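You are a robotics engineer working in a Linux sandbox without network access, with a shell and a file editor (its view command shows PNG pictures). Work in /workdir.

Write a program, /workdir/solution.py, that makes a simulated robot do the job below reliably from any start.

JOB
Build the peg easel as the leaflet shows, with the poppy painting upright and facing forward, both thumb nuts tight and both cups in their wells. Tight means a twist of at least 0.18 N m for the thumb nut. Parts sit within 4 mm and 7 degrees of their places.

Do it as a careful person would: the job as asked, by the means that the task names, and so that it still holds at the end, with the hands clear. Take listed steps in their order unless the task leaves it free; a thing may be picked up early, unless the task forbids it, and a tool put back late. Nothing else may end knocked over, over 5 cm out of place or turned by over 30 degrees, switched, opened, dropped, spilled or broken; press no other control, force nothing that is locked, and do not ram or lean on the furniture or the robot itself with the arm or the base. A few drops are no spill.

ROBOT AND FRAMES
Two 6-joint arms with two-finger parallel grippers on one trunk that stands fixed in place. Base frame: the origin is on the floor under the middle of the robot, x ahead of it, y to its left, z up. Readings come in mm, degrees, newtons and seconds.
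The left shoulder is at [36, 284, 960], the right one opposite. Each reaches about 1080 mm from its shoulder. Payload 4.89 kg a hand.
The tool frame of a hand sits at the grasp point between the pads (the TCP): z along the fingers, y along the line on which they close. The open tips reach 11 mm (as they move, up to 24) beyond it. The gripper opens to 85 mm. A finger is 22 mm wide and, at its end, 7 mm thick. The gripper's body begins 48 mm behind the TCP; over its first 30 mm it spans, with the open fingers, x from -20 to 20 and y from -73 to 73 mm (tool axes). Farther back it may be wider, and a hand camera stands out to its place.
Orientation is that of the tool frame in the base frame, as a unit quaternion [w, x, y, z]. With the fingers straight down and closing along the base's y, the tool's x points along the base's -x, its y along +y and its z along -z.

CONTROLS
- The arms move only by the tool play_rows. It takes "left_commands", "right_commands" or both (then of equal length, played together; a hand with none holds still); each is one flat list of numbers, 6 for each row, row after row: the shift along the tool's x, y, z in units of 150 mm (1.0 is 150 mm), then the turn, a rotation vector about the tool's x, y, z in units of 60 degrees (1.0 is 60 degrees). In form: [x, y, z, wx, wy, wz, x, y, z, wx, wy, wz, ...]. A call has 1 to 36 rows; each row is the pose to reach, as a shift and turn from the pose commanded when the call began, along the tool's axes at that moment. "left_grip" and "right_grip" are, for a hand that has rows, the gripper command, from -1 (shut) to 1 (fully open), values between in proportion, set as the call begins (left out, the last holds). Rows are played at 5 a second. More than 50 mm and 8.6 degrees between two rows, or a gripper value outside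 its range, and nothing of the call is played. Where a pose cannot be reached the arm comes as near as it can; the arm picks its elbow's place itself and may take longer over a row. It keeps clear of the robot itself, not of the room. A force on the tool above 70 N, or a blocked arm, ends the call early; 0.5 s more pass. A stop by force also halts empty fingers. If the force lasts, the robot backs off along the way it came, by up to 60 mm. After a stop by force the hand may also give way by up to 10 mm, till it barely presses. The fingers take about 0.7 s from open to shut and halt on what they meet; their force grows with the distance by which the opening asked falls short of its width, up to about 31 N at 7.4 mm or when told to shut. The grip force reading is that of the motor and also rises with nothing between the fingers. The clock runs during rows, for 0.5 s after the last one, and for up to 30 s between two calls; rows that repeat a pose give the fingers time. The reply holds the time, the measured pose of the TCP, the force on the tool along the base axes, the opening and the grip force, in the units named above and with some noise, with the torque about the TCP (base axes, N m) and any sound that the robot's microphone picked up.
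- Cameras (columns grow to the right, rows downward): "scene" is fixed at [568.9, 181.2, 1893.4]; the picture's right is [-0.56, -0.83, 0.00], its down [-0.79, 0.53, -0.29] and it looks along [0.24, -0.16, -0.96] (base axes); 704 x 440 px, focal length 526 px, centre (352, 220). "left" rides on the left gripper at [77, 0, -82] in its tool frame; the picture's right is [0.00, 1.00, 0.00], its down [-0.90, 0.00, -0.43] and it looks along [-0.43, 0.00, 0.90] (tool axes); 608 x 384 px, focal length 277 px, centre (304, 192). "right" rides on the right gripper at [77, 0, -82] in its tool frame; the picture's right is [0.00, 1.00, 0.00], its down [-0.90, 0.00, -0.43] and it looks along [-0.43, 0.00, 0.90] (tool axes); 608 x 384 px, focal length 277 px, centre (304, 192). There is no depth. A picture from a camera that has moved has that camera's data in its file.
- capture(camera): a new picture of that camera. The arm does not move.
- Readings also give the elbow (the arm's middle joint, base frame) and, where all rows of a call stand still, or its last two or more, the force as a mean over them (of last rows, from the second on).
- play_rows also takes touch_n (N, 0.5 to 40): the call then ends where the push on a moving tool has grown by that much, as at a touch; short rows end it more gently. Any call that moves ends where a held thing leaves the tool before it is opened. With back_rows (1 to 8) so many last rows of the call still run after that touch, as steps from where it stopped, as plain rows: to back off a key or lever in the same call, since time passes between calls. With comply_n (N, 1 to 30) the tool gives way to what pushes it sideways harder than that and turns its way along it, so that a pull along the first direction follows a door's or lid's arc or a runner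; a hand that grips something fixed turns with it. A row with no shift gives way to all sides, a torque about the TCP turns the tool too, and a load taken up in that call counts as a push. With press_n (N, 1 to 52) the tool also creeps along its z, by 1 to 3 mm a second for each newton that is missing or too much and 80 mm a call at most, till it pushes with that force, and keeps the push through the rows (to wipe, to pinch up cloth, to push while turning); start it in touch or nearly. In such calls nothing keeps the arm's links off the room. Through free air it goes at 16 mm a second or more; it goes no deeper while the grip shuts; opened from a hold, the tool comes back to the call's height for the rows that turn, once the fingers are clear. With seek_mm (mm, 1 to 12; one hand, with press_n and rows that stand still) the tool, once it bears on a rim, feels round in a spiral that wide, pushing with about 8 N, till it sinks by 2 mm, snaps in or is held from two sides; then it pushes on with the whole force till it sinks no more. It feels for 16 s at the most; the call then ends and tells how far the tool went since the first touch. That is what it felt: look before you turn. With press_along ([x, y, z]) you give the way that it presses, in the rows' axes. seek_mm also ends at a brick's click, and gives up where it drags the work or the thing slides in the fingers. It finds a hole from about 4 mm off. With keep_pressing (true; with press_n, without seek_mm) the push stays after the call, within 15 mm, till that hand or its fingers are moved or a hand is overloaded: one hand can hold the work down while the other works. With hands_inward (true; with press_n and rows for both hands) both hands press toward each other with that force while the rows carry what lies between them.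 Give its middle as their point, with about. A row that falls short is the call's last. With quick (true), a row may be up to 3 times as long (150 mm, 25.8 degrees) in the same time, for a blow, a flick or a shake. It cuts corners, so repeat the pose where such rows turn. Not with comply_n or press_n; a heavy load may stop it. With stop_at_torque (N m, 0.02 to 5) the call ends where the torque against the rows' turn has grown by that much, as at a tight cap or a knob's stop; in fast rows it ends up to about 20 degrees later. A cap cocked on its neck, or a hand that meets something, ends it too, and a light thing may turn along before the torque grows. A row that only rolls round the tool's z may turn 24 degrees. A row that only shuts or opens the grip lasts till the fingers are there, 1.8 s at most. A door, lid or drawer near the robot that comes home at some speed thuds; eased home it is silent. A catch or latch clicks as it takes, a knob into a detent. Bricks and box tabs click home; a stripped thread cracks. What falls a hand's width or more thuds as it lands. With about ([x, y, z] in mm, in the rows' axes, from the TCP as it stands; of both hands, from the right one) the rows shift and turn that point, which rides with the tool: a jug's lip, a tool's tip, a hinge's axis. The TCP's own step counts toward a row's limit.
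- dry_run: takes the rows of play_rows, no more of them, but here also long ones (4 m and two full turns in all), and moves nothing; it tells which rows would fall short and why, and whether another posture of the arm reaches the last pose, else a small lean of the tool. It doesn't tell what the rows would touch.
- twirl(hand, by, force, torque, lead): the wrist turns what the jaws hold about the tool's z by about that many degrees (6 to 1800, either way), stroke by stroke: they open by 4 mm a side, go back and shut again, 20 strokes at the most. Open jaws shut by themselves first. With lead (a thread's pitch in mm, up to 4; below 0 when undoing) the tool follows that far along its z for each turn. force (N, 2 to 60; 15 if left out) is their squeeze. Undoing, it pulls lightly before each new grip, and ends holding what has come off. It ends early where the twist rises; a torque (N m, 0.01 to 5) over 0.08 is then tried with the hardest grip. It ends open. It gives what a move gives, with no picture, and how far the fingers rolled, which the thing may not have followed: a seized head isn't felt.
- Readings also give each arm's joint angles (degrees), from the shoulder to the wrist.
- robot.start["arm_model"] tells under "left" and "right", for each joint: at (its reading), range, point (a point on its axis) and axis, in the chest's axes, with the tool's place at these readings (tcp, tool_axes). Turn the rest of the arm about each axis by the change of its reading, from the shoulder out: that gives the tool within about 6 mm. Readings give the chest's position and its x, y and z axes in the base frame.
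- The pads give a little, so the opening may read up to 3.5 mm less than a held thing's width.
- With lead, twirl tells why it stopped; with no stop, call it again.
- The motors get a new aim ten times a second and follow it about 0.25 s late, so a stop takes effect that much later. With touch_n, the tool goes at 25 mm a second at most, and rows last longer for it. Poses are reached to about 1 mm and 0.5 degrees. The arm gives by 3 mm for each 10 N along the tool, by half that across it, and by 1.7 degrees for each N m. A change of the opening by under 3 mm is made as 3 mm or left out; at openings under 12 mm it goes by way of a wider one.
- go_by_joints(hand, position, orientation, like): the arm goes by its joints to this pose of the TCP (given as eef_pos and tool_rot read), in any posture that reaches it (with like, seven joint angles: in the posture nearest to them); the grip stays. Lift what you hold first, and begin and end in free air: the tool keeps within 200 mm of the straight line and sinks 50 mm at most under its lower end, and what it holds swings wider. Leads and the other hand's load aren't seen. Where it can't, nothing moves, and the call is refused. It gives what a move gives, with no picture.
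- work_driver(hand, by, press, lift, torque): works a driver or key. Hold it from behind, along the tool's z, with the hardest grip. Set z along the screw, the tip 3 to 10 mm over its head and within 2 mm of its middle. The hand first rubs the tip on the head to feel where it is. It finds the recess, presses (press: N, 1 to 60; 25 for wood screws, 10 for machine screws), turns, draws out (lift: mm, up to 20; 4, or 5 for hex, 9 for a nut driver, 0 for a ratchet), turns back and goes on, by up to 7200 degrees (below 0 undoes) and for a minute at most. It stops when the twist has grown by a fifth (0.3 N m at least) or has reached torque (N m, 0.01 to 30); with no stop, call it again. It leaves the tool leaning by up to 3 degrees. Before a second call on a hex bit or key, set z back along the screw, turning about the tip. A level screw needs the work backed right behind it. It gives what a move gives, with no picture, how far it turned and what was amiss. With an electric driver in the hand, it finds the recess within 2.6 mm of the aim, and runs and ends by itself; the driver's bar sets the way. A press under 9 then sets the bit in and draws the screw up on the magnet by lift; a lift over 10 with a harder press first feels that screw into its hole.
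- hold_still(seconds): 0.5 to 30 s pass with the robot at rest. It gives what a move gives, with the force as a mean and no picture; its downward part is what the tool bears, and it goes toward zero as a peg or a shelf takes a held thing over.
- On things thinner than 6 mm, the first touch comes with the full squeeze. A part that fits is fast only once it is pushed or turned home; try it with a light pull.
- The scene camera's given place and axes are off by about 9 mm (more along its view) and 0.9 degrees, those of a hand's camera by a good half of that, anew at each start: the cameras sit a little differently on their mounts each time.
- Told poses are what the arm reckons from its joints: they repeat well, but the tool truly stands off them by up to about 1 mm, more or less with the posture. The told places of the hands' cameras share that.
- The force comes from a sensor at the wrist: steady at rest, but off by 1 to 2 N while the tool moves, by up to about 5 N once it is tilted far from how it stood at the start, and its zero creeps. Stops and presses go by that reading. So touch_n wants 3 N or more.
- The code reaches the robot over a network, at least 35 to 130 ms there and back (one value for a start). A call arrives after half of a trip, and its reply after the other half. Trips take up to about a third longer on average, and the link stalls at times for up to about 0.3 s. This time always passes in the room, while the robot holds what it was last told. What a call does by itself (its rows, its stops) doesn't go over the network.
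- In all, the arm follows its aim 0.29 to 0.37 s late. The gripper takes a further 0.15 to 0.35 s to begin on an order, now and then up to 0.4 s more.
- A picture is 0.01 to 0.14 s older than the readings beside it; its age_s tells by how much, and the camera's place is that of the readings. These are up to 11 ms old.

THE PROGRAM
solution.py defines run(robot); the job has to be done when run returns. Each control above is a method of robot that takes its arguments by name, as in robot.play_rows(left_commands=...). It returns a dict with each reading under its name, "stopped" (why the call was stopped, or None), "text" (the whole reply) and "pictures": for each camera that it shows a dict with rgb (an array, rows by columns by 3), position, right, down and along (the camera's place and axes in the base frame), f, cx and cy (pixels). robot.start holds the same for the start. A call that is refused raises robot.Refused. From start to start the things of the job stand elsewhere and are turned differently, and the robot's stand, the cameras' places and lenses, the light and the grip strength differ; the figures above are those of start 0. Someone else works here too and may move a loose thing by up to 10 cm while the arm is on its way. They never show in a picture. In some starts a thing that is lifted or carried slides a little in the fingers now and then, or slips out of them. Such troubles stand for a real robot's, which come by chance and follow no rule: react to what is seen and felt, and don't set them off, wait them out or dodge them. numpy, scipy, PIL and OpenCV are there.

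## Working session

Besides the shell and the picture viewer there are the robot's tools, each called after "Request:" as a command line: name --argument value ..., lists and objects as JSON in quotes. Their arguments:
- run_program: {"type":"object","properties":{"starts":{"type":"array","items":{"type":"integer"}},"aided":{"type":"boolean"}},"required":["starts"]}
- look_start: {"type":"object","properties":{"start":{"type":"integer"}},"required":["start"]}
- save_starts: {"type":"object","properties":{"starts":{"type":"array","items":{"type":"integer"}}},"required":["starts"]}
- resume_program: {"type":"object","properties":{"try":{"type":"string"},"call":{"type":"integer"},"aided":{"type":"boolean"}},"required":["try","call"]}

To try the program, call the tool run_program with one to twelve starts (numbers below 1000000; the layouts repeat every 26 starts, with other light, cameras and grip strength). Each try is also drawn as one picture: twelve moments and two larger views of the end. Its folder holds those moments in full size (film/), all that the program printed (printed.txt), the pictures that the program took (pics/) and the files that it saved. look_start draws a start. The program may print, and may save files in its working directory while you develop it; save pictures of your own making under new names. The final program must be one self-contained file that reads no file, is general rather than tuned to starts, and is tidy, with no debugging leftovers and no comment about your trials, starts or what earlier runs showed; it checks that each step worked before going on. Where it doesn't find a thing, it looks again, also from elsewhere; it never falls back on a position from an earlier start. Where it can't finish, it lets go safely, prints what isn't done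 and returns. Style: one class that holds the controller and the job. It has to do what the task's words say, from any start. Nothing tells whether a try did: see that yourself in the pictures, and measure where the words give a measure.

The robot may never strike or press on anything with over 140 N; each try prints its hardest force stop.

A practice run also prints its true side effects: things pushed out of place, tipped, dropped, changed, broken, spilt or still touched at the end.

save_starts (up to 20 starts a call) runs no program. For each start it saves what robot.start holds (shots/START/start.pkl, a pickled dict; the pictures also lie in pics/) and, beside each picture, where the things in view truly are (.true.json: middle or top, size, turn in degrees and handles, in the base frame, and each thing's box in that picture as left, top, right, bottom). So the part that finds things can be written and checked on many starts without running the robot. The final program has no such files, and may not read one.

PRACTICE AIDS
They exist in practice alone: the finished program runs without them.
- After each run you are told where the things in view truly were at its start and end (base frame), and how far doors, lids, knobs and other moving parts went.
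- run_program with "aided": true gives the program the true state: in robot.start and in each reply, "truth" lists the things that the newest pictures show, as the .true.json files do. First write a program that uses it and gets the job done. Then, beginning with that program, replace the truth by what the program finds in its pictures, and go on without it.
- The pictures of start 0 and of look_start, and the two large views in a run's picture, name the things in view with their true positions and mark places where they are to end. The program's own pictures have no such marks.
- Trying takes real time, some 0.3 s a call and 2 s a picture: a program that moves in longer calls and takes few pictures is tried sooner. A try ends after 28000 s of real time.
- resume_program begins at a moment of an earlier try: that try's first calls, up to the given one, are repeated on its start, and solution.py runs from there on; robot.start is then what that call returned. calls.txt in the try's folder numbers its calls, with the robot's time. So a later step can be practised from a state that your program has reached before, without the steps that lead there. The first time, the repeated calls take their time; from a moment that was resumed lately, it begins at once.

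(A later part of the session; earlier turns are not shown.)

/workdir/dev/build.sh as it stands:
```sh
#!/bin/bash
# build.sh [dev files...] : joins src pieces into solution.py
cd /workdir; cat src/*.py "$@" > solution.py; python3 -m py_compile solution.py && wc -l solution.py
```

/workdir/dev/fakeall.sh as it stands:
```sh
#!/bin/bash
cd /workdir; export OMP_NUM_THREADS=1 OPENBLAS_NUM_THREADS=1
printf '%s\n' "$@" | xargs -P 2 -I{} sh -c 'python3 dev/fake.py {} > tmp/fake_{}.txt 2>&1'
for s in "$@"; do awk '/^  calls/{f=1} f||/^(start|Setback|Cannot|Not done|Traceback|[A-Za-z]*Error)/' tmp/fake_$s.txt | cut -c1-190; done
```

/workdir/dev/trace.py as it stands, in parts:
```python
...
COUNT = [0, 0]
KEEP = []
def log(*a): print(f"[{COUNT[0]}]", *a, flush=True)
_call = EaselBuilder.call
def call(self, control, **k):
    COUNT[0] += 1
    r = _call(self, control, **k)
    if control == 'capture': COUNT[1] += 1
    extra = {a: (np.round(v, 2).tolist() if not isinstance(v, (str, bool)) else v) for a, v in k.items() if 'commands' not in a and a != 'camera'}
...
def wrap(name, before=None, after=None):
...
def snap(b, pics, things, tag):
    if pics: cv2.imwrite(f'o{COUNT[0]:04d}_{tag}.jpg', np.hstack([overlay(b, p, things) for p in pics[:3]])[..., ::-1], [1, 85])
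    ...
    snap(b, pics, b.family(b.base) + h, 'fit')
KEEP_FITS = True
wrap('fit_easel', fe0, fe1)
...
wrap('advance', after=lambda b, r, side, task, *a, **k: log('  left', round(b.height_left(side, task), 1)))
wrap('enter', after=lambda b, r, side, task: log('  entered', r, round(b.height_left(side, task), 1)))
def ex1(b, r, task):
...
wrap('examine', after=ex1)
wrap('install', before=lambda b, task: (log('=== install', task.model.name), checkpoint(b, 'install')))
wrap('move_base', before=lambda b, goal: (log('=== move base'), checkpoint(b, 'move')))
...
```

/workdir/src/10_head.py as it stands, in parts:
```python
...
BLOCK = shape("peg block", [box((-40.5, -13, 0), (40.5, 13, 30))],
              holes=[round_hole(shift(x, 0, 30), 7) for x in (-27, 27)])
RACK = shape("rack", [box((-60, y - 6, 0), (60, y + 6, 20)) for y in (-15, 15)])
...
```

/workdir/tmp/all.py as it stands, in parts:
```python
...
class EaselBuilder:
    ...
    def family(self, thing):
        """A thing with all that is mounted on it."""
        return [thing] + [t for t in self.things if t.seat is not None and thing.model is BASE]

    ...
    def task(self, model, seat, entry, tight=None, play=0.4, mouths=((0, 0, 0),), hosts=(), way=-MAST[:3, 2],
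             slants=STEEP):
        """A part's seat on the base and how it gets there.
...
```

```bash
cd /workdir; export OMP_NUM_THREADS=1 OPENBLAS_NUM_THREADS=1; python3 - <<'E'
import sys; sys.path.insert(0,'dev'); from sub import *
sub('10_head.py','for x in (-27, 27)])','for x in (-27, 27)], enough=0.6)')
s=open('dev/trace.py').read()
s=s.replace('''def log(*a): print(f"[{COUNT[0]}]", *a, flush=True)''','''def log(*a):
    with open('log.txt', 'a') as f: print(f"[{COUNT[0]}]", *a, file=f)
_print = print
def print(*a, **k):
    if not k: log('PRINT', *a)
    _print(*a, **k)''')
s=s.replace("KEEP_FITS = True","KEEP_FITS = False")
s=s.replace("wrap('enter', after=lambda b, r, side, task:","wrap('enter', after=lambda b, r, side, task, feel:")
s=s.replace("log('=== install', task.model.name)","log('=== install', task.model.name, 't', b.reading['t'], 'real', round(time.time() - T0))")
s=s.replace("KEEP = []","KEEP = []; T0 = time.time()")
s+='''
wrap('survey', before=lambda b, jitter: log('survey; known', [t.model.name for t in b.things]))
wrap('review', before=lambda b: log('review'), after=lambda b, r: (log('reviewed', [t.done for t in b.tasks]), snap(b, KEEP[-2:], b.family(b.base), 'review')))
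wrap('run', after=lambda b, r: log('END t', b.reading['t'], 'real', round(time.time() - T0), 'pics', COUNT[1]))
'''
open('dev/trace.py','w').write(s)
E
dev/build.sh dev/trace.py; (nohup nice dev/fakeall.sh 2 4 5 11 12 13 14 15 16 17 18 19 20 21 22 23 24 25 > tmp/fall.txt 2>&1 &)
```

```text
2067 solution.py
```

Request:
run_program --starts '[0,3]' --aided true

```text
start 0: the program ran to its end; ended at 1735 s after 801 calls; force stops 0; side effects: none; picture: runs/017_start0/film.png
truly, at the start (base frame, mm): easel base middle [813.0, -14.0, 770.0], turned 0.0 degrees; easel upright middle [863.0, 205.0, 754.0], turned -90.0 degrees; easel peg middle [776.0, 379.0, 762.0], turned 1.0 degrees; dipper cup middle [703.0, 284.0, 759.0], turned 102.0 degrees; easel upright middle [863.0, 149.0, 754.0], turned -90.0 degrees; easel peg middle [819.0, 416.0, 748.0], turned 96.0 degrees; dipper cup middle [699.0, -348.0, 759.0], turned 149.0 degrees; canvas ledge middle [861.0, -203.0, 760.0], turned -1.0 degrees; poppy field painting middle [857.0, -387.0, 811.0], turned 179.0 degrees; top canvas holder middle [904.0, -294.0, 757.0], turned -1.0 degrees; head rail middle [900.0, 265.0, 754.0], turned 0.0 degrees; thumb nut middle [947.0, 404.0, 747.0], turned 102.0 degrees; thumb nut middle [882.0, 384.0, 747.0], turned 45.0 degrees; upright parts board middle [860.0, 245.0, 758.0], turned -90.0 degrees; ledge parts board middle [859.0, -292.0, 753.0], turned -91.0 degrees
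truly, at the end (base frame, mm): easel base middle [778.0, -13.0, 770.0], turned 83.0 degrees; easel upright middle [749.0, 51.0, 892.0], turned 83.0 degrees; easel peg middle [781.0, 46.0, 817.0], turned 101.0 degrees; dipper cup middle [861.0, 23.0, 775.0], turned 173.0 degrees; easel upright middle [735.0, -67.0, 892.0], turned 83.0 degrees; easel peg middle [766.0, -71.0, 817.0], turned -116.0 degrees; dipper cup middle [850.0, -67.0, 775.0], turned 90.0 degrees; canvas ledge middle [765.0, -11.0, 836.0], turned 83.0 degrees; poppy field painting middle [755.0, -10.0, 907.0], turned 83.0 degrees; top canvas holder middle [736.0, -8.0, 972.0], turned 83.0 degrees; head rail middle [717.0, -5.0, 1002.0], turned -97.0 degrees; thumb nut middle [723.0, 54.0, 1017.0], turned 122.0 degrees; thumb nut middle [708.0, -64.0, 1017.0], turned -64.0 degrees
The easel is built.

start 3: the program ran to its end; ended at 1223 s after 615 calls; force stops 0; side effects: none; picture: runs/017_start3/film.png
truly, at the start (base frame, mm): easel base middle [856.0, -35.0, 770.0], turned -98.0 degrees; easel upright middle [814.0, 203.0, 754.0], turned -90.0 degrees; easel peg middle [763.0, 372.0, 754.0], turned 10.0 degrees; dipper cup middle [690.0, 263.0, 761.0], turned 8.0 degrees; easel upright middle [814.0, 147.0, 754.0], turned -90.0 degrees; easel peg middle [749.0, 292.0, 754.0], turned -66.0 degrees; dipper cup middle [678.0, -322.0, 761.0], turned 93.0 degrees; canvas ledge middle [810.0, -216.0, 760.0], turned 0.0 degrees; poppy field painting middle [810.0, -400.0, 811.0], turned 180.0 degrees; top canvas holder middle [855.0, -306.0, 757.0], turned 0.0 degrees; head rail middle [867.0, 270.0, 754.0], turned 13.0 degrees; thumb nut middle [831.0, 372.0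, 753.0], turned 113.0 degrees; thumb nut middle [717.0, 353.0, 753.0], turned 19.0 degrees; upright parts board middle [811.0, 243.0, 758.0], turned -90.0 degrees; ledge parts board middle [810.0, -305.0, 753.0], turned -90.0 degrees
truly, at the end (base frame, mm): easel base middle [729.0, -4.0, 770.0], turned 90.0 degrees; easel upright middle [693.0, 56.0, 892.0], turned 90.0 degrees; easel peg middle [714.0, -64.0, 815.0], turned 83.0 degrees; dipper cup middle [690.0, 264.0, 761.0], turned 8.0 degrees; easel upright middle [693.0, -64.0, 892.0], turned 90.0 degrees; easel peg middle [714.0, 56.0, 815.0], turned 92.0 degrees; dipper cup middle [678.0, -322.0, 761.0], turned 93.0 degrees; canvas ledge middle [716.0, -4.0, 838.0], turned 90.0 degrees; poppy field painting middle [707.0, -3.0, 908.0], turned 90.0 degrees; top canvas holder middle [855.0, -306.0, 757.0], turned 0.0 degrees; head rail middle [867.0, 270.0, 754.0], turned 13.0 degrees; thumb nut middle [832.0, 373.0, 753.0], turned 113.0 degrees; thumb nut middle [717.0, 354.0, 753.0], turned 19.0 degrees
Setback: the fingers missed the peg.
Setback: no clear way for the left hand.
Setback: no clear way for the left hand.
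Setback: no clear way for the left hand.
Setback: no clear way for the left hand.
Setback: no clear way for the left hand.
Setback: no clear way for the left hand.
Setback: the fingers missed the holder.
Setback: the right hand fell short of its goal.
Setback: the right hand fell short of its goal.
Setback: the right hand fell short of its goal.
Setback: the right hand fell short of its goal.
Setback: the right hand fell short of its goal.
Setback: the right hand fell short of its goal.
Setback: the right hand fell short of its goal.
Cannot go on: too many setbacks.
Not done: holder, rail, nut, nut, cup, cup
```

```bash
cd /workdir; cat tmp/fall.txt | cut -c1-170; grep -E "===|SETBACK|END|FIND|found|survey|EXAMINED|review" runs/017_start0/log.txt | cut -c1-200
```

```text
start 2
  calls 673 pics 200 rows 4098 140s 
     ?slow route right True 4s [ 500. -470. 1040.] [ 796. -209.  867.] [-0.37  0.79 -0.48] travel [241, 16] 
     grasp left peg 5.4 open 58 z [-0.34  0.94 -0.  ] DETOUR 3
start 4
  calls 629 pics 194 rows 3596 121s 
     ?slow route right False 4s [ 773.  -36. 1124.] [846. -57. 867.] [-0.37  0.79 -0.48] <genexpr> [92, 16] 
     ?slow route right False 5s [803. -68. 867.] [846. -57. 867.] [-0.37  0.79 -0.48] <genexpr> [19, 16]
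start 5
  calls 619 pics 187 rows 3697 97s
start 11
  calls 666 pics 206 rows 3755 96s 
     grasp left peg 6.6 open 58 z [ 0.34  0.94 -0.  ] DETOUR 3 
     grasp left nut 4.2 open 40 z [-0.42  0.   -0.91] DETOUR 3
start 12
Setback: no grasp can take the nut.
Setback: no grasp can take the nut.
Setback: no grasp can take the nut.
Setback: no grasp can take the nut.
Setback: no grasp can take the nut.
Setback: no grasp can take the nut.
Setback: no grasp can take the nut.
Setback: no grasp can take the nut.
Cannot go on: too many setbacks.
Not done: nut, nut, cup, cup
  calls 621 pics 174 rows 4046 290s 
     !RECOVER 
     !RECOVER 
     !RECOVER 
     !RECOVER 
     !RECOVER 
     !RECOVER 
     !RECOVER
start 13
  calls 627 pics 194 rows 3651 84s
start 14
  calls 646 pics 192 rows 3744 95s 
     grasp left nut 3.9 open 40 z [-0.42  0.   -0.91] DETOUR 3 
     grasp left nut 7.5 open 33 z [-0.82  0.   -0.57] DETOUR 3
start 15
  calls 631 pics 193 rows 3687 96s 
     grasp left nut 3.6 open 40 z [-0.42  0.   -0.91] DETOUR 3
start 16
Setback: no grasp can take the nut.
Setback: no grasp can take the nut.
Setback: no grasp can take the nut.
Setback: no grasp can take the nut.
Setback: no grasp can take the nut.
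Setback: no grasp can take the nut.
Setback: no grasp can take the nut.
Setback: no grasp can take the nut.
Cannot go on: too many setbacks.
Not done: nut, nut, cup, cup
  calls 536 pics 160 rows 3361 265s 
     !RECOVER 
     !RECOVER 
     !RECOVER 
     !RECOVER 
     !RECOVER 
     !RECOVER 
     !RECOVER
start 17
  calls 635 pics 194 rows 3724 96s
start 18
Setback: no grasp can take the peg.
Setback: no grasp can take the peg.
Setback: no grasp can take the peg.
Setback: no grasp can take the peg.
Setback: no grasp can take the peg.
Setback: no grasp can take the peg.
Setback: no grasp can take the peg.
Setback: no grasp can take the peg.
Cannot go on: too many setbacks.
Not done: peg, ledge, painting, holder, rail, nut, nut, cup, cup
  calls 284 pics 92 rows 1582 71s 
     !RECOVER 
     !RECOVER 
     !RECOVER 
     !RECOVER 
     !RECOVER 
     !RECOVER 
     !RECOVER
start 19
Setback: no grasp can take the peg.
Setback: no grasp can take the peg.
Setback: no grasp can take the peg.
Setback: no grasp can take the peg.
Setback: no grasp can take the peg.
Setback: no grasp can take the peg.
Setback: no grasp can take the peg.
Setback: no grasp can take the peg.
Cannot go on: too many setbacks.
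Not done: peg, ledge, painting, holder, rail, nut, nut, cup, cup
  calls 261 pics 92 rows 1475 72s 
     ?slow route right False 3s [ 792. -151. 1124.] [846. -98. 867.] [-0.37  0.79 -0.48] <genexpr> [107, 16] 
     !RECOVER 
     !RECOVER 
     !RECOVER 
     !RECOVER 
     !RECOVER 
     !RECOVER 
     !RECOVER
start 20
  calls 643 pics 193 rows 3789 95s 
     grasp left peg 7.9 open 51 z [ 0.34  0.94 -0.  ] DETOUR 3 
     ?slow route right False 3s [840. -33. 842.] [654. 171. 891.] [ 0.71 -0.31 -0.63] travel [30, 23]
start 21
  calls 637 pics 194 rows 3618 79s
start 22
Setback: no grasp can take the peg.
Setback: no grasp can take the peg.
Setback: no grasp can take the peg.
Setback: no grasp can take the peg.
Setback: no grasp can take the peg.
Setback: no grasp can take the peg.
Setback: no grasp can take the peg.
Setback: no grasp can take the peg.
Cannot go on: too many setbacks.
Not done: peg, ledge, painting, holder, rail, nut, nut, cup, cup
  calls 258 pics 85 rows 1537 76s 
     !RECOVER 
     !RECOVER 
     !RECOVER 
     !RECOVER 
     !RECOVER 
     !RECOVER 
     !RECOVER
start 23
  calls 591 pics 180 rows 3511 76s
start 24
  calls 649 pics 200 rows 3642 83s 
     grasp left nut 5.4 open 40 z [-0.71  0.   -0.71] DETOUR 3
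start 25
Setback: no grasp can take the peg.
Setback: no grasp can take the peg.
Setback: no grasp can take the peg.
Setback: no grasp can take the peg.
Setback: no grasp can take the peg.
Setback: no grasp can take the peg.
Setback: no grasp can take the peg.
Setback: no grasp can take the peg.
Cannot go on: too many setbacks.
Not done: peg, ledge, painting, holder, rail, nut, nut, cup, cup
  calls 264 pics 92 rows 1453 74s 
     !RECOVER 
     !RECOVER 
     !RECOVER 
     !RECOVER 
     !RECOVER 
     !RECOVER 
     !RECOVER
[0] survey; known []
[28] survey; known ['base', 'parts board', 'parts board', 'ledge', 'holder', 'painting', 'upright', 'upright', 'rail', 'cup', 'cup', 'nut', 'nut', 'peg', 'peg']
[56] survey; known ['base', 'parts board', 'parts board', 'ledge', 'holder', 'painting', 'upright', 'upright', 'rail', 'cup', 'cup', 'nut', 'nut', 'peg', 'peg']
[85] === move base
[107] review
[107] reviewed [False, False, False, False, False, False, False, False, False, False, False, False]
[107] === install upright t 206.8 real 175
[151] EXAMINED upright like 0.7 height -1.2 miss [0.3] lean 0.4 HOME
[151] === install upright t 282.2 real 257
[200] EXAMINED upright like 0.81 height -0.4 miss [0.1] lean 0.3 HOME
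[200] === install peg t 363.4 real 345
[257] EXAMINED peg like 0.64 height 1.2 miss [0.9] lean 1.5 HOME
[257] === install peg t 455.7 real 443
[312] EXAMINED peg like 0.78 height 8.2 miss [0.6] lean 0.6 not home
[335] EXAMINED peg like 0.8 height 0.4 miss [1.] lean 2.4 HOME
[335] === move base
[364] review
[368] reviewed [True, True, True, True, False, False, False, False, False, False, False, False]
[368] === install ledge t 658.9 real 652
[412] EXAMINED ledge like 0.83 height 0.0 miss [0.6 0.3] lean 2.6 HOME
[412] === install painting t 751.3 real 752
[464] EXAMINED painting like 0.85 height -0.5 miss [1.  0.8] lean 0.4 HOME
[464] === install holder t 846.5 real 850
[510] EXAMINED holder like 0.88 height -0.9 miss [0.7 1. ] lean 0.7 HOME
[510] === install rail t 924.4 real 942
[555] EXAMINED rail like 0.9 height -0.0 miss [1.5 0.3] lean 0.2 HOME
[555] === install nut t 1004.4 real 1029
[616] EXAMINED nut like 0.64 height 0.2 miss [0.7] lean 2.9 HOME
[616] === install nut t 1267.5 real 1406
[664] EXAMINED nut like 0.79 height -0.9 miss [1.8] lean 2.7 HOME
[664] === install cup t 1516.7 real 1720
[713] EXAMINED cup like 0.82 height 0.5 miss [0.5] lean 1.0 HOME
[713] === install cup t 1598.1 real 1804
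[793] EXAMINED cup like 0.72 height 0.8 miss [0.6] lean 0.6 HOME
[793] review
[797] reviewed [True, True, True, True, True, True, True, True, True, True, True, True]
[801] END t 1735.3 real 1987 pics 275
```

View /workdir/runs/017_start0/film.png

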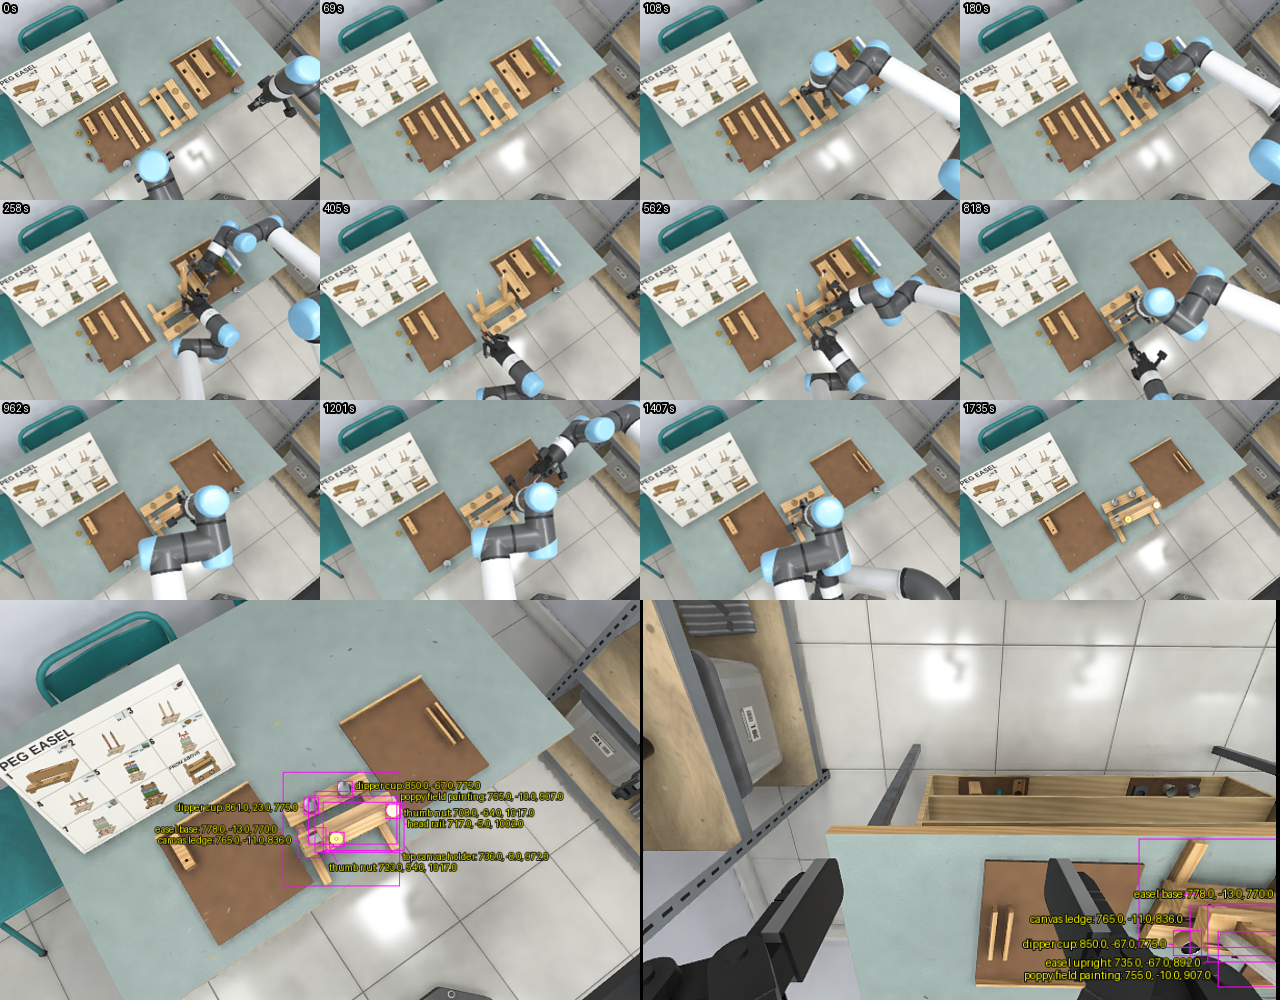

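```bash
cd /workdir; awk -F'[][]' '$2>=368' runs/017_start0/log.txt | grep -v "fit base\|grip2" | cut -c1-230 | sed 's/stopped in //; s/(left hand)//; s/(right hand)//'
```

```text
[368] reviewed [True, True, True, True, False, False, False, False, False, False, False, False]
[368] === install ledge t 658.9 real 652
[375] inspect right ledge [ 861.03 -201.36  760.13] yaw -1.2 tilt 1.0 like 0.79 2
[375] grasp right ledge cost 2.3 open 68 tip [-90.62   0.     8.  ] z [ 0.5   0.   -0.87] x [-0.87  0.   -0.5 ] 
[381]     r  {'touch_n': 6} pos [ 761.  -200.3  771.6] F [-0.3 -0.9  0.7] T [0.1  0.03 0.02] gap 68.3  
[382]     r  {'right_grip': -1.0} pos [ 760.9 -200.4  771.6] F [-0.1 -0.7  0.5] T [0.07 0.03 0.05] gap 54.1  
[384]   grip like 0.84 change [-1.22  0.2  -0.01  0.81  0.25 -0.25]
[388]   grip like 0.87 change [-0.28  0.11  0.25  0.13  0.09 -0.13]
[399]   aligned [-0.4   0.22 -0.62  0.39 -0.01 -0.19]
[400]     r  {'touch_n': 5} pos [ 727.5 -109.4 1015.3] F [ 0.4 -1.9 -1.6] T [0.04 0.06 0.14] gap 54.1  
[400]   left 170.3
[402]   entered True 169.9
[403]     r  {'touch_n': 6} pos [ 750.2 -109.   910.8] F [ 0.7 -1.9 -1.6] T [0.04 0.14 0.17] gap 54.1  
[404]     r  {'touch_n': 6} pos [ 764.  -109.2  848.7] F [-1.2 -1.6  2.6] T [0.22 0.08 0.24] gap 54.1  
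[405]   left -0.5
[412] EXAMINED ledge like 0.83 height 0.0 miss [0.6 0.3] lean 2.6 HOME
[412]     TRUE canvas ledge [765.0, -8.0, 838.0] 90.0 9 on mast [ -0.1 -10.   78.5]
[412] === install painting t 751.3 real 752
[418] inspect right painting [ 857.72 -385.79  810.61] yaw 178.6 tilt 0.2 like 0.93 2
[418] grasp right painting cost 1.2 open 30 tip [  0.   0. 113.] z [ 0.  0. -1.] x [1. 0. 0.] 
[424]     r  {'touch_n': 6} pos [ 857.6 -386.4  883.2] F [ 0.  -0.6  0. ] T [ 0.06 -0.02  0.02] gap 30.0  
[425]     r  {'right_grip': -1.0} pos [ 857.6 -386.4  883.3] F [-0.3 -0.8  0.3] T [0.1  0.02 0.02] gap 15.8  
[427]   grip like 0.89 change [-0.5   0.19  1.67  0.04  0.68 -0.02]
[431]   grip like 0.93 change [-0.03 -0.26  0.44 -0.05  0.54  0.16]
[451]   aligned [ 0.26  0.19 -0.12  0.23 -0.03  0.03]
[452]     r  {'touch_n': 5} pos [740.2  -8.1 982.4] F [ 0.   0.  -0.6] T [0.01 0.04 0.  ] gap 15.8  
[452]   left 3.7
[454]   entered True 3.3
[455]     r  {'touch_n': 6} pos [742.1  -7.9 979.1] F [-0.9 -1.1  3.9] T [0.14 0.06 0.04] gap 15.8  
[456]   left 0.1
[464] EXAMINED painting like 0.85 height -0.5 miss [1.  0.8] lean 0.4 HOME
[464]     TRUE poppy field painting [756.0, -8.0, 908.0] 90.0 13 on mast [ -0.  -16.  148.6]
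[464] === install holder t 846.5 real 850
[470] inspect right holder [ 904.28 -293.02  756.81] yaw -1.2 tilt 0.8 like 0.95 2
[470] grasp right holder cost 1.4 open 68 tip [0. 0. 3.] z [ 0.  0. -1.] x [-1.  0. -0.] 
[476]     r  {'touch_n': 6} pos [ 904.3 -293.   768. ] F [-0.1 -0.9 -0.4] T [ 0.12 -0.05  0.02] gap 68.3  
[477]     r  {'right_grip': -1.0} pos [ 904.4 -293.   768. ] F [ 0.1  0.  -0.4] T [-0.01 -0.07 -0.01] gap 54.1  
[479]   grip like 0.75 change [-1.18  0.4  -0.91 -0.03 -0.23 -0.07]
[482]   grip like 0.71 change [-0.3  -0.1   0.25 -0.32  0.03  0.13]
[497]   aligned [-0.52  0.18  0.27  0.44 -0.07 -0.01]
[498]     r  {'touch_n': 5} pos [ 730.4   -8.6 1002.6] F [ 0.1 -0.7 -0.5] T [0.1  0.02 0.02] gap 54.1  
[498]   left 19.7
[500]   entered True 18.9
[501]     r  {'touch_n': 6} pos [735.1  -8.7 983.4] F [-0.1 -0.2  4.2] T [-0.13  0.01  0.01] gap 54.1  
[502]   left -0.8
[510] EXAMINED holder like 0.88 height -0.9 miss [0.7 1. ] lean 0.7 HOME
[510]     TRUE top canvas holder [737.0, -8.0, 973.0] 90.0 12 on mast [  0.4 -11.  215.8]
[510] === install rail t 924.4 real 942
[514] inspect left rail [900.33 264.81 753.88] yaw -179.9 tilt 0.1 like 0.94 2
[514] grasp left rail cost 1.8 open 38 tip [0.  0.  2.5] z [ 0.  0. -1.] x [1. 0. 0.] 
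[520]     l  {'touch_n': 6} pos [900.2 265.3 772.7] F [ 0.6 -0.9  0.6] T [0.15 0.08 0.02] gap 38.0  
[521]     l  {'left_grip': -1.0} pos [900.3 265.3 772.8] F [ 0.  -0.9  2.7] T [ 0.15  0.18 -0.01] gap 24.1  
[523]   grip like 0.77 change [-0.04  0.36  1.23 -0.01 -0.14  0.  ]
[529]   grip like 0.77 change [ 0.21 -0.2   0.96 -0.04 -1.1  -0.16]
[544]   aligned [ 0.45 -0.12  0.13 -0.1  -0.24  0.16]
[545]     l  {'touch_n': 5} pos [ 709.4   -7.5 1042. ] F [ 0.5 -0.6  0.6] T [0.11 0.09 0.03] gap 24.1  
[545]   left 23.7
[547]   entered True 22.2
[548]     l  {'touch_n': 6} pos [ 714.    -7.8 1020.9] F [-0.3 -0.9  1.1] T [0.15 0.03 0.02] gap 24.1 row 9 : TOUCH 
[548]   left 0.8
[555] EXAMINED rail like 0.9 height -0.0 miss [1.5 0.3] lean 0.2 HOME
[555]     TRUE head rail [718.0, -7.0, 1002.0] -91.0 12 on mast [  0.4   1.6 248.2]
[555] === install nut t 1004.4 real 1029
[563] inspect left nut [882.45 383.3  747.41] yaw -16.9 tilt 4.6 like 0.82 3
[563] grasp left nut cost 3.3 open 40 tip [0. 0. 3.] z [ 0.  0. -1.] x [-1.  0. -0.] 
[569]     l  {'touch_n': 6} pos [882.6 384.8 767. ] F [ 0.4 -1.1  0.9] T [0.17 0.04 0.02] gap 39.9  
[570]     l  {'left_grip': -1.0} pos [882.9 384.6 768.9] F [ 0.7 -1.9  4. ] T [0.16 0.09 0.  ] gap 25.1  
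[572]   grip like 0.82 change [ 0.96  0.23  0.79  0.02 -0.35 -0.  ]
[575]   grip like 0.83 change [-0.23  0.06 -0.13  0.06  5.06  0.  ]
[597]   aligned [-0.2   0.29 -0.28 -0.43 -0.23 -0.28]
[598]     l  {'touch_n': 5} pos [ 708.7  -67.9 1044.1] F [ 0.3 -1.1 -0.2] T [0.27 0.15 0.05] gap 25.1  
[598]   left 7.9
[600]   entered True 7.0
[601]     l  {'touch_n': 6} pos [ 708.8  -67.6 1044. ] F [-0.6 -0.7  3.8] T [0.19 0.26 0.02] gap 25.1  
[602]   left 7.3
[603]     l twirl {'hand': 'left', 'by': 1080, 'force': 15, 'torque': 0.27, 'lead': 1.0} pos [ 710.7  -65.  1041.3] F [ 0.7 -0.8  0.5] T [0.16 0.1  0.03] gap 38.3  {'fingers rolled': 990.0, 'strokes': 7}
[604]     l twirl {'hand': 'left', 'by': 1080, 'force': 15, 'torque': 0.27, 'lead': 1.0} pos [ 711.1  -64.  1038.6] F [ 1.3 -1.1  0.6] T [0.19 0.18 0.03] gap 38.3  {'fingers rolled': 900.0, 'strokes': 6}
[605]     l twirl {'hand': 'left', 'by': 1080, 'force': 15, 'torque': 0.27, 'lead': 1.0} pos [ 710.5  -62.6 1037.4] F [ 1.  -1.4  0.4] T [0.23 0.13 0.04] gap 38.3 the twist at the wrist rose to the torque asked for {'fingers rolle
[606]     l twirl {'hand': 'left', 'by': 360, 'force': 15, 'torque': 0.27, 'lead': 1.0} pos [ 710.4  -62.9 1037.4] F [ 0.5 -1.3  0.6] T [0.22 0.07 0.04] gap 38.9 the twist at the wrist rose to the torque asked for {'fingers rolled
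[616] EXAMINED nut like 0.64 height 0.2 miss [0.7] lean 2.9 HOME
[616]     TRUE thumb nut [947.0, 404.0, 747.0] 102.0 0 on mast [ 432.5 -115.6  -38. ]
[616]     TRUE thumb nut [713.0, -64.0, 1017.0] -64.0 12 on mast [-59.7   1.7 263.3]
[616] === install nut t 1267.5 real 1406
[617]   SHORT left [922.79 418.48 827.63] (np.float64(3.3814948034799923), np.float64(0.1602651808066032))
[625] inspect left nut [947.25 403.7  747.32] yaw 4.3 tilt 1.7 like 0.7 3
[625] grasp left nut cost 2.9 open 40 tip [0. 0. 3.] z [ 0.  0. -1.] x [-1.  0. -0.] 
[631]     l  {'touch_n': 6} pos [948.1 404.4 767.4] F [ 0.6 -0.8  0.9] T [0.13 0.07 0.03] gap 39.9  
[632]     l  {'left_grip': -1.0} pos [948.1 404.4 767.4] F [ 0.7 -1.2  1.1] T [0.17 0.09 0.02] gap 25.7  
[634]   grip like 0.81 change [ 0.33  0.31  0.32 -0.06  2.62  0.  ]
[637]   grip like 0.69 change [ 0.11  0.09  0.13  0.01 -0.78  0.  ]
[649]   aligned [-0.04 -0.04  0.82 -0.59  0.05 -0.06]
[650]     l  {'touch_n': 5} pos [ 721.5   56.7 1043.1] F [ 0.8 -1.6 -0.5] T [0.22 0.17 0.06] gap 25.7  
[650]   left 7.4
[652]   entered True 6.9
[653]     l  {'touch_n': 6} pos [ 722.7   55.6 1043.4] F [-0.3 -0.9  4.8] T [0.14 0.05 0.06] gap 25.7  
[654]   left 7.3
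[655]     l twirl {'hand': 'left', 'by': 1080, 'force': 15, 'torque': 0.27, 'lead': 1.0} pos [ 723.7   54.9 1038. ] F [ 1.3 -1.   1.3] T [0.13 0.19 0.06] gap 39.3  {'fingers rolled': 1080.0, 'strokes': 7}
[656]     l twirl {'hand': 'left', 'by': 1080, 'force': 15, 'torque': 0.27, 'lead': 1.0} pos [ 722.8   54.  1035.1] F [ 1.  -0.6  0.3] T [0.11 0.13 0.04] gap 38.0  {'fingers rolled': 980.0, 'strokes': 6}
[657]     l twirl {'hand': 'left', 'by': 1080, 'force': 15, 'torque': 0.27, 'lead': 1.0} pos [ 723.1   54.3 1034.8] F [ 0.8 -0.8  0.8] T [0.12 0.11 0.02] gap 38.3 the twist at the wrist rose to the torque asked for {'fingers rolle
[658]     l twirl {'hand': 'left', 'by': 360, 'force': 15, 'torque': 0.27, 'lead': 1.0} pos [ 723.    54.8 1034.8] F [ 0.3 -0.8  0.9] T [0.12 0.04 0.02] gap 38.3 the twist at the wrist rose to the torque asked for {'fingers rolled
[664] EXAMINED nut like 0.79 height -0.9 miss [1.8] lean 2.7 HOME
[664]     TRUE thumb nut [726.0, 56.0, 1017.0] 122.0 12 on mast [ 60.1   1.4 263.4]
[664]     TRUE thumb nut [712.0, -62.0, 1017.0] -64.0 12 on mast [-58.7   1.3 263.8]
[664] === install cup t 1516.7 real 1720
[671] inspect right cup [ 698.78 -347.29  759.01] yaw -179.8 tilt 17.0 like 0.77 3
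[671] grasp right cup cost 3.5 open 48 tip [-2.74  0.   16.74] z [-0.34  0.   -0.94] x [-0.94  0.    0.34] 
[677]     r  {'touch_n': 6} pos [ 697.4 -348.   782.8] F [ 0.6 -0.4  0.8] T [0.03 0.05 0.03] gap 48.5  
[678]     r  {'right_grip': -1.0} pos [ 697.2 -348.   783. ] F [0.4 0.1 0.8] T [-0.07  0.01  0.02] gap 34.3  
[680]   grip like 0.83 change [-0.52  0.3  -0.45  0.23 -3.38  0.11]
[683]   grip like 0.69 change [ 0.05  0.25  0.04  0.16 -0.27  0.07]
[702]   aligned [-0.32 -0.12  0.55 -0.39 -0.1   0.2 ]
[703]     r  {'touch_n': 5} pos [856.7 -71.1 800.4] F [-0.2 -1.3 -0.1] T [ 0.15 -0.06  0.03] gap 34.3  
[703]   left 3.3
[705]   entered True 1.1
[706]     r  {'touch_n': 6} pos [857.7 -72.5 798.9] F [-0.4 -0.9  3.6] T [0.05 0.02 0.04] gap 34.3  
[706]   left -0.2
[713] EXAMINED cup like 0.82 height 0.5 miss [0.5] lean 1.0 HOME
[713]     TRUE dipper cup [703.0, 284.0, 759.0] 102.0 21 on mast [284.3 103.5  20.6]
[713]     TRUE dipper cup [854.0, -65.0, 775.0] 90.0 0 on mast [-44.8 -86.1  -3. ]
[713] === install cup t 1598.1 real 1804
[721] inspect left cup [702.52 283.27 759.34] yaw -172.8 tilt 19.3 like 0.8 3
[721] grasp left cup cost 4.6 open 48 tip [-2.74  0.   16.74] z [-0.34  0.   -0.94] x [-0.94  0.    0.34] 
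[727]     l  {'touch_n': 6} pos [699.6 284.2 783.3] F [ 0.7 -0.5  1.3] T [0.08 0.07 0.03] gap 48.5  
[728]     l  {'left_grip': -1.0} pos [699.5 284.2 783.4] F [ 0.6 -0.8  1.2] T [0.14 0.08 0.03] gap 33.7  
[730]   grip like 0.82 change [-0.45  0.42 -0.43 -0.37 -2.95 -0.13]
[733]   grip like 0.58 change [ 0.28  0.69  0.27 -0.37 -0.18 -0.14]
[746]   aligned [ 0.12  0.14 -0.01  0.5  -0.35 -0.41]
[747]     l  {'touch_n': 5} pos [867.7  31.  805.9] F [ 0.3 -1.2  0.8] T [ 0.25  0.   -0.04] gap 33.7 row 7 : TOUCH 
[747]   left 9.9
[750]     l  {'press_n': 8, 'press_along': [-0.49, 0.03, 0.87]} pos [867.8  31.7 804.5] F [-1.7  0.6  6.2] T [ 0.17  0.04 -0.04] gap 33.7  
[753]   entered False 7.8
[778]   aligned [-2.87 -0.33 -0.06 -0.74  6.11  0.14]
[779]     l  {'touch_n': 5} pos [866.7  29.6 806.1] F [ 0.2 -1.7  0. ] T [ 0.23 -0.03 -0.02] gap 33.7 row 11 : TOUCH 
[779]   left 9.3
[782]     l  {'press_n': 8, 'press_along': [-0.45, -0.01, 0.9], 'seek_mm': 3} pos [864.5  31.8 799.6] F [ 1.1 -0.8  0.3] T [ 0.16 -0.01 -0.02] gap 33.7 row 4 : it sank and bears again, or is held from two sid
[784]   entered True 3.3
[785]     l  {'touch_n': 6} pos [863.4  28.4 798.8] F [-1.  -1.2  3.8] T [ 0.2  -0.01  0.  ] gap 33.7 row 10 : TOUCH 
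[785]   left 1.3
[793] EXAMINED cup like 0.72 height 0.8 miss [0.6] lean 0.6 HOME
[793]     TRUE dipper cup [861.0, 23.0, 775.0] 173.0 0 on mast [ 46.2 -86.9  -3.6]
[793]     TRUE dipper cup [850.0, -67.0, 775.0] 90.0 0 on mast [-44.5 -87.   -3.5]
[793] review
[797] reviewed [True, True, True, True, True, True, True, True, True, True, True, True]
[801] PRINT The easel is built.
[801] END t 1735.3 real 1987 pics 275
```

```bash
cd /workdir; grep -E "===|SETBACK|END|FIND|found|survey|EXAMINED|review|grasp|inspect|SHORT" runs/017_start3/log.txt | cut -c1-200
```

```text
[0] survey; known []
[28] === move base
[32] inspect right base [855.45 -34.78 769.11] yaw -98.0 tilt 0.2 like 0.95 2
[32] grasp right base cost 2.6 open 62 tip [  0.  -78.5  10. ] z [ 0.  0. -1.] x [1. 0. 0.] 
[52] inspect right base [727.32 -55.43 769.46] yaw -89.9 tilt 0.1 like 0.93 2
[52] review
[52] reviewed [False, False, False, False, False, False, False, False, False, False, False, False]
[52] === install upright t 108.0 real 101
[56] inspect left upright [813.14 202.2  754.05] yaw -89.9 tilt 89.9 like 0.86 2
[56] grasp left upright cost 1.8 open 34 tip [ 0.    2.1  62.91] z [ 0.    0.95 -0.31] x [ 0.   -0.31 -0.95] 
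[98] EXAMINED upright like 0.73 height -0.5 miss [0.6] lean 0.3 HOME
[98] === install upright t 184.4 real 181
[104] inspect left upright [813.16 145.97 754.04] yaw -89.7 tilt 90.0 like 0.87 2
[104] grasp left upright cost 1.7 open 34 tip [ 0.    2.1  62.91] z [ 0.    0.95 -0.31] x [ 0.   -0.31 -0.95] 
[142] EXAMINED upright like 0.85 height 0.5 miss [0.2] lean 0.2 HOME
[142] === install peg t 263.6 real 267
[148] inspect left peg [747.91 293.01 754.63] yaw 113.2 tilt 90.4 like 0.85 3
[148] grasp left peg cost 4.7 open 30 tip [0.31 0.   3.5 ] z [-0.82  0.   -0.57] x [-0.57  0.    0.82] 
[181]   SHORT left [ 500.  470. 1040.] (np.float64(4.966890375275119), np.float64(0.11459152082899488))
[189] EXAMINED peg like 0.68 height 7.6 miss [2.3] lean 1.8 not home
[189] grasp left peg cost 2.2 open 26 tip [0.  0.  3.5] z [ 0.  0. -1.] x [-1.  0. -0.] 
[191]   SHORT left [ 713.69   75.18 1027.97] (np.float64(3.143509186210175), np.float64(0.24478871373977826))
[228] EXAMINED peg like 0.73 height 0.1 miss [1.3] lean 3.1 HOME
[228] === install peg t 424.5 real 432
[240] inspect left peg [764.5  371.52 754.88] yaw -171.6 tilt 90.3 like 0.85 3
[240] grasp left peg cost 4.8 open 30 tip [0.31 0.   3.5 ] z [-0.82  0.   -0.57] x [-0.57  0.    0.82] 
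[283] EXAMINED peg like 0.79 height 5.5 miss [1.3] lean 2.5 not home
[283] grasp left peg cost 2.1 open 26 tip [0.  0.  3.5] z [ 0.  0. -1.] x [1. 0. 0.] 
[290]   SHORT left [679.47   2.59 825.85] (np.float64(17.1602448584241), np.float64(6.311465315741463)) left hand out of reach, approached as far as the arm can: row 2 (row 2: joint 6 at its end (1 is
[292]   SHORT left [705.12   4.26 821.95] (np.float64(17.408528649580166), np.float64(6.806677514315308))
[293]   SHORT left [705.12   4.26 821.95] (np.float64(17.408528649580166), np.float64(6.806677514315308))
[293] SETBACK in grasp : the fingers missed the peg
[298] inspect right base [727.68 -52.6  769.33] yaw -89.6 tilt 0.2 like 0.9 2
[298] === install peg t 566.3 real 568
[309] EXAMINED peg like 0.81 height 5.6 miss [1.8] lean 4.4 not home
[309] grasp left peg cost 2.1 open 26 tip [0.  0.  3.5] z [ 0.  0. -1.] x [-1.  0. -0.] 
[310] SETBACK in travel : no clear way for the left hand
[317] inspect right base [727.57 -52.48 768.75] yaw -89.6 tilt 0.0 like 0.89 2
[317] === install peg t 609.4 real 604
[326] EXAMINED peg like 0.79 height 5.6 miss [1.7] lean 3.9 not home
[326] grasp left peg cost 2.1 open 26 tip [0.  0.  3.5] z [ 0.  0. -1.] x [-1.  0. -0.] 
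[330] SETBACK in travel : no clear way for the left hand
[335] inspect right base [727.65 -52.49 769.02] yaw -89.5 tilt 0.1 like 0.9 2
[335] === install peg t 653.4 real 638
[344] EXAMINED peg like 0.8 height 5.5 miss [1.1] lean 2.7 not home
[344] grasp left peg cost 2.1 open 26 tip [0.  0.  3.5] z [ 0.  0. -1.] x [1. 0. 0.] 
[349] SETBACK in travel : no clear way for the left hand
[355] inspect right base [727.5  -52.34 769.05] yaw -89.6 tilt 0.1 like 0.9 2
[355] === install peg t 699.0 real 671
[364] EXAMINED peg like 0.79 height 5.5 miss [1.2] lean 3.0 not home
[364] grasp left peg cost 2.1 open 26 tip [0.  0.  3.5] z [ 0.  0. -1.] x [-1.  0. -0.] 
[368] SETBACK in travel : no clear way for the left hand
[374] inspect right base [727.65 -52.37 768.64] yaw -89.5 tilt 0.1 like 0.85 2
[374] === install peg t 742.2 real 702
[383] EXAMINED peg like 0.79 height 5.5 miss [1.2] lean 2.7 not home
[383] grasp left peg cost 2.1 open 26 tip [0.  0.  3.5] z [ 0.  0. -1.] x [-1.  0. -0.] 
[387] SETBACK in travel : no clear way for the left hand
[392] inspect right base [727.8  -52.4  768.87] yaw -89.5 tilt 0.1 like 0.89 2
[392] === install peg t 786.4 real 736
[401] EXAMINED peg like 0.78 height 5.5 miss [1.3] lean 2.7 not home
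[401] grasp left peg cost 2.1 open 26 tip [0.  0.  3.5] z [ 0.  0. -1.] x [-1.  0. -0.] 
[406] SETBACK in travel : no clear way for the left hand
[413] inspect right base [727.75 -52.63 769.15] yaw -89.5 tilt 0.1 like 0.92 2
[413] === install peg t 836.6 real 773
[422] EXAMINED peg like 0.74 height 5.5 miss [0.2] lean 1.4 not home
[422] grasp right peg cost 2.1 open 26 tip [0.  0.  3.5] z [ 0.  0. -1.] x [-1.  0. -0.] 
[448] EXAMINED peg like 0.71 height 0.9 miss [1.1] lean 0.6 HOME
[448] === move base
[457] inspect right base [729.52 -52.79 768.99] yaw -90.1 tilt 0.2 like 0.92 2
[459] grasp left base cost 6.3 open 62 tip [ -5.  -78.5  15.5] z [-0.5   0.   -0.87] x [ 0.87  0.   -0.5 ] 
[479] inspect right base [728.95  -3.98 769.11] yaw 90.0 tilt 0.0 like 0.92 2
[479] review
[485] reviewed [True, True, True, True, False, False, False, False, False, False, False, False]
[485] === install ledge t 983.7 real 928
[490] inspect right ledge [ 810.39 -216.12  759.91] yaw -0.1 tilt 0.2 like 0.91 2
[490] grasp right ledge cost 1.8 open 68 tip [-90.62   0.     8.  ] z [ 0.5   0.   -0.87] x [-0.87  0.   -0.5 ] 
[532] EXAMINED ledge like 0.81 height 0.5 miss [1.3 0.7] lean 2.4 HOME
[532] === install painting t 1074.0 real 1034
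[538] inspect right painting [ 810.16 -400.6   810.45] yaw 179.9 tilt 0.1 like 0.67 2
[538] grasp right painting cost 1.1 open 30 tip [  0.   0. 113.] z [ 0.  0. -1.] x [1. 0. 0.] 
[579] EXAMINED painting like 0.91 height -0.2 miss [1.2 1.3] lean 0.8 HOME
[579] === install holder t 1156.0 real 1117
[585] inspect right holder [ 855.31 -306.09  757.44] yaw -0.0 tilt 0.1 like 0.95 2
[585] grasp right holder cost 1.2 open 68 tip [0. 0. 3.] z [ 0.  0. -1.] x [-1.  0. -0.] 
[591]   SHORT right [ 855.21 -306.12  794.85] (np.float64(34.20487244436393), np.float64(3.25795796037302)) right hand out of reach, approached as far as the arm can: row 1 (row 1: the arm would meet 
[593]   SHORT right [ 855.19 -306.11  768.85] (np.float64(59.37704255342625), np.float64(3.2318606655704962))
[594]   SHORT right [ 855.19 -306.11  768.85] (np.float64(59.37704255342625), np.float64(3.2318606655704962))
[595] SETBACK in grasp : the fingers missed the holder
[603] inspect right base [729.02  -4.27 769.85] yaw 90.1 tilt 0.2 like 0.94 2
[603] === install holder t 1199.9 real 1150
[605]   SHORT right [ 849.71 -289.91  886.27] (np.float64(78.42470362947456), np.float64(3.3546337155221657)) right hand out of reach, approached as far as the arm can: row 5 (row 5: the arm would mee
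[605] SETBACK in travel : the right hand fell short of its goal
[606]   SHORT right [ 786.72 -141.14  860.88] (np.float64(158.90817917890473), np.float64(67.0307413592306)) right hand out of reach, approached as far as the arm can: row 1 (row 1: the arm would meet
[606] SETBACK in travel : the right hand fell short of its goal
[607]   SHORT right [ 786.72 -141.14  860.88] (np.float64(158.91852202795724), np.float64(67.0307413592306)) right hand out of reach, approached as far as the arm can: row 1 (row 1: the arm would meet
[607] SETBACK in travel : the right hand fell short of its goal
[608]   SHORT right [ 786.72 -141.14  860.88] (np.float64(158.91852202795724), np.float64(67.0307413592306)) right hand out of reach, approached as far as the arm can: row 1 (row 1: the arm would meet
[608] SETBACK in travel : the right hand fell short of its goal
[609]   SHORT right [ 786.72 -141.14  860.88] (np.float64(158.91852202795724), np.float64(67.0307413592306)) right hand out of reach, approached as far as the arm can: row 1 (row 1: the arm would meet
[609] SETBACK in travel : the right hand fell short of its goal
[610]   SHORT right [ 786.72 -141.14  860.88] (np.float64(158.84852801969382), np.float64(67.0307413592306)) right hand out of reach, approached as far as the arm can: row 1 (row 1: the arm would meet
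[610] SETBACK in travel : the right hand fell short of its goal
[611]   SHORT right [ 786.72 -141.14  860.88] (np.float64(158.91852202795724), np.float64(67.0307413592306)) right hand out of reach, approached as far as the arm can: row 1 (row 1: the arm would meet
[611] SETBACK in travel : the right hand fell short of its goal
[615] END t 1222.7 real 1167 pics 170
```

```bash
cd /workdir; ls -l --time-style=full-iso runs/017_start0/{c0085_stock.pkl,log.txt} runs/017_start3/{c0028_stock.pkl,log.txt} | cut -c30-; grep -E "^\[(290|591|605|606)\]" runs/017_start3/log.txt | cut -c1-700; ls runs/017_start3/*.pkl | tr '\n' ' '; grep -E "^\[60[3-6]\]" runs/017_start0/log.txt | grep -o "{'fingers.*"; grep -E "^\[65[5-8]\]" runs/017_start0/log.txt | grep -o "{'fingers.*"
```

```text
15 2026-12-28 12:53:00.418420424 +0000 runs/017_start0/c0085_stock.pkl
94 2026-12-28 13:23:47.588159582 +0000 runs/017_start0/log.txt
16 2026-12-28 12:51:42.401215169 +0000 runs/017_start3/c0028_stock.pkl
68 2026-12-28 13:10:07.248234569 +0000 runs/017_start3/log.txt
[290]   SHORT left [679.47   2.59 825.85] (np.float64(17.1602448584241), np.float64(6.311465315741463)) left hand out of reach, approached as far as the arm can: row 2 (row 2: joint 6 at its end (1 is at the shoulder); short by 18.0 mm and 7.0 degrees)
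[591]   SHORT right [ 855.21 -306.12  794.85] (np.float64(34.20487244436393), np.float64(3.25795796037302)) right hand out of reach, approached as far as the arm can: row 1 (row 1: the arm would meet the other arm; short by 17.0 mm and 2.0 degrees)
[605]   SHORT right [ 849.71 -289.91  886.27] (np.float64(78.42470362947456), np.float64(3.3546337155221657)) right hand out of reach, approached as far as the arm can: row 5 (row 5: the arm would meet the other arm; short by 23.0 mm and 1.0 degrees)
[605] SETBACK in travel : the right hand fell short of its goal
[605] PRINT Setback: the right hand fell short of its goal.
[606]   SHORT right [ 786.72 -141.14  860.88] (np.float64(158.90817917890473), np.float64(67.0307413592306)) right hand out of reach, approached as far as the arm can: row 1 (row 1: the arm would meet the other arm; short by 9.0 mm and 2.0 degrees)
[606] SETBACK in travel : the right hand fell short of its goal
[606] PRINT Setback: the right hand fell short of its goal.
runs/017_start3/c0028_move.pkl runs/017_start3/c0028_stock.pkl runs/017_start3/c0052_install.pkl runs/017_start3/c0098_install.pkl runs/017_start3/c0142_install.pkl runs/017_start3/c0228_install.pkl runs/017_start3/c0293_recover.pkl runs/017_start3/c0298_install.pkl runs/017_start3/c0310_recover.pkl runs/017_start3/c0317_install.pkl runs/017_start3/c0330_recover.pkl runs/017_start3/c0335_install.pkl runs/017_start3/c0349_recover.pkl runs/017_start3/c0355_install.pkl runs/017_start3/c0368_recover.pkl runs/017_start3/c0374_install.pkl runs/017_start3/c0387_recover.pkl runs/017_start3/c0392_install.pkl runs/017_start3/c0406_recover.pkl runs/017_start3/c0413_install.pkl runs/017_start3/c0448_move.pkl runs/017_start3/c0485_install.pkl runs/017_start3/c0532_install.pkl runs/017_start3/c0579_install.pkl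 runs/017_start3/c0595_recover.pkl runs/017_start3/c0603_install.pkl runs/017_start3/c0605_recover.pkl runs/017_start3/c0606_recover.pkl runs/017_start3/c0607_recover.pkl runs/017_start3/c0608_recover.pkl runs/017_start3/c0609_recover.pkl runs/017_start3/c0610_recover.pkl {'fingers rolled': 990.0, 'strokes': 7}
{'fingers rolled': 900.0, 'strokes': 6}
{'fingers rolled': 256.0, 'strokes': 4}
{'fingers rolled': 1.0, 'strokes': 2}
{'fingers rolled': 1080.0, 'strokes': 7}
{'fingers rolled': 980.0, 'strokes': 6}
{'fingers rolled': 103.0, 'strokes': 3}
{'fingers rolled': 0.0, 'strokes': 2}
```

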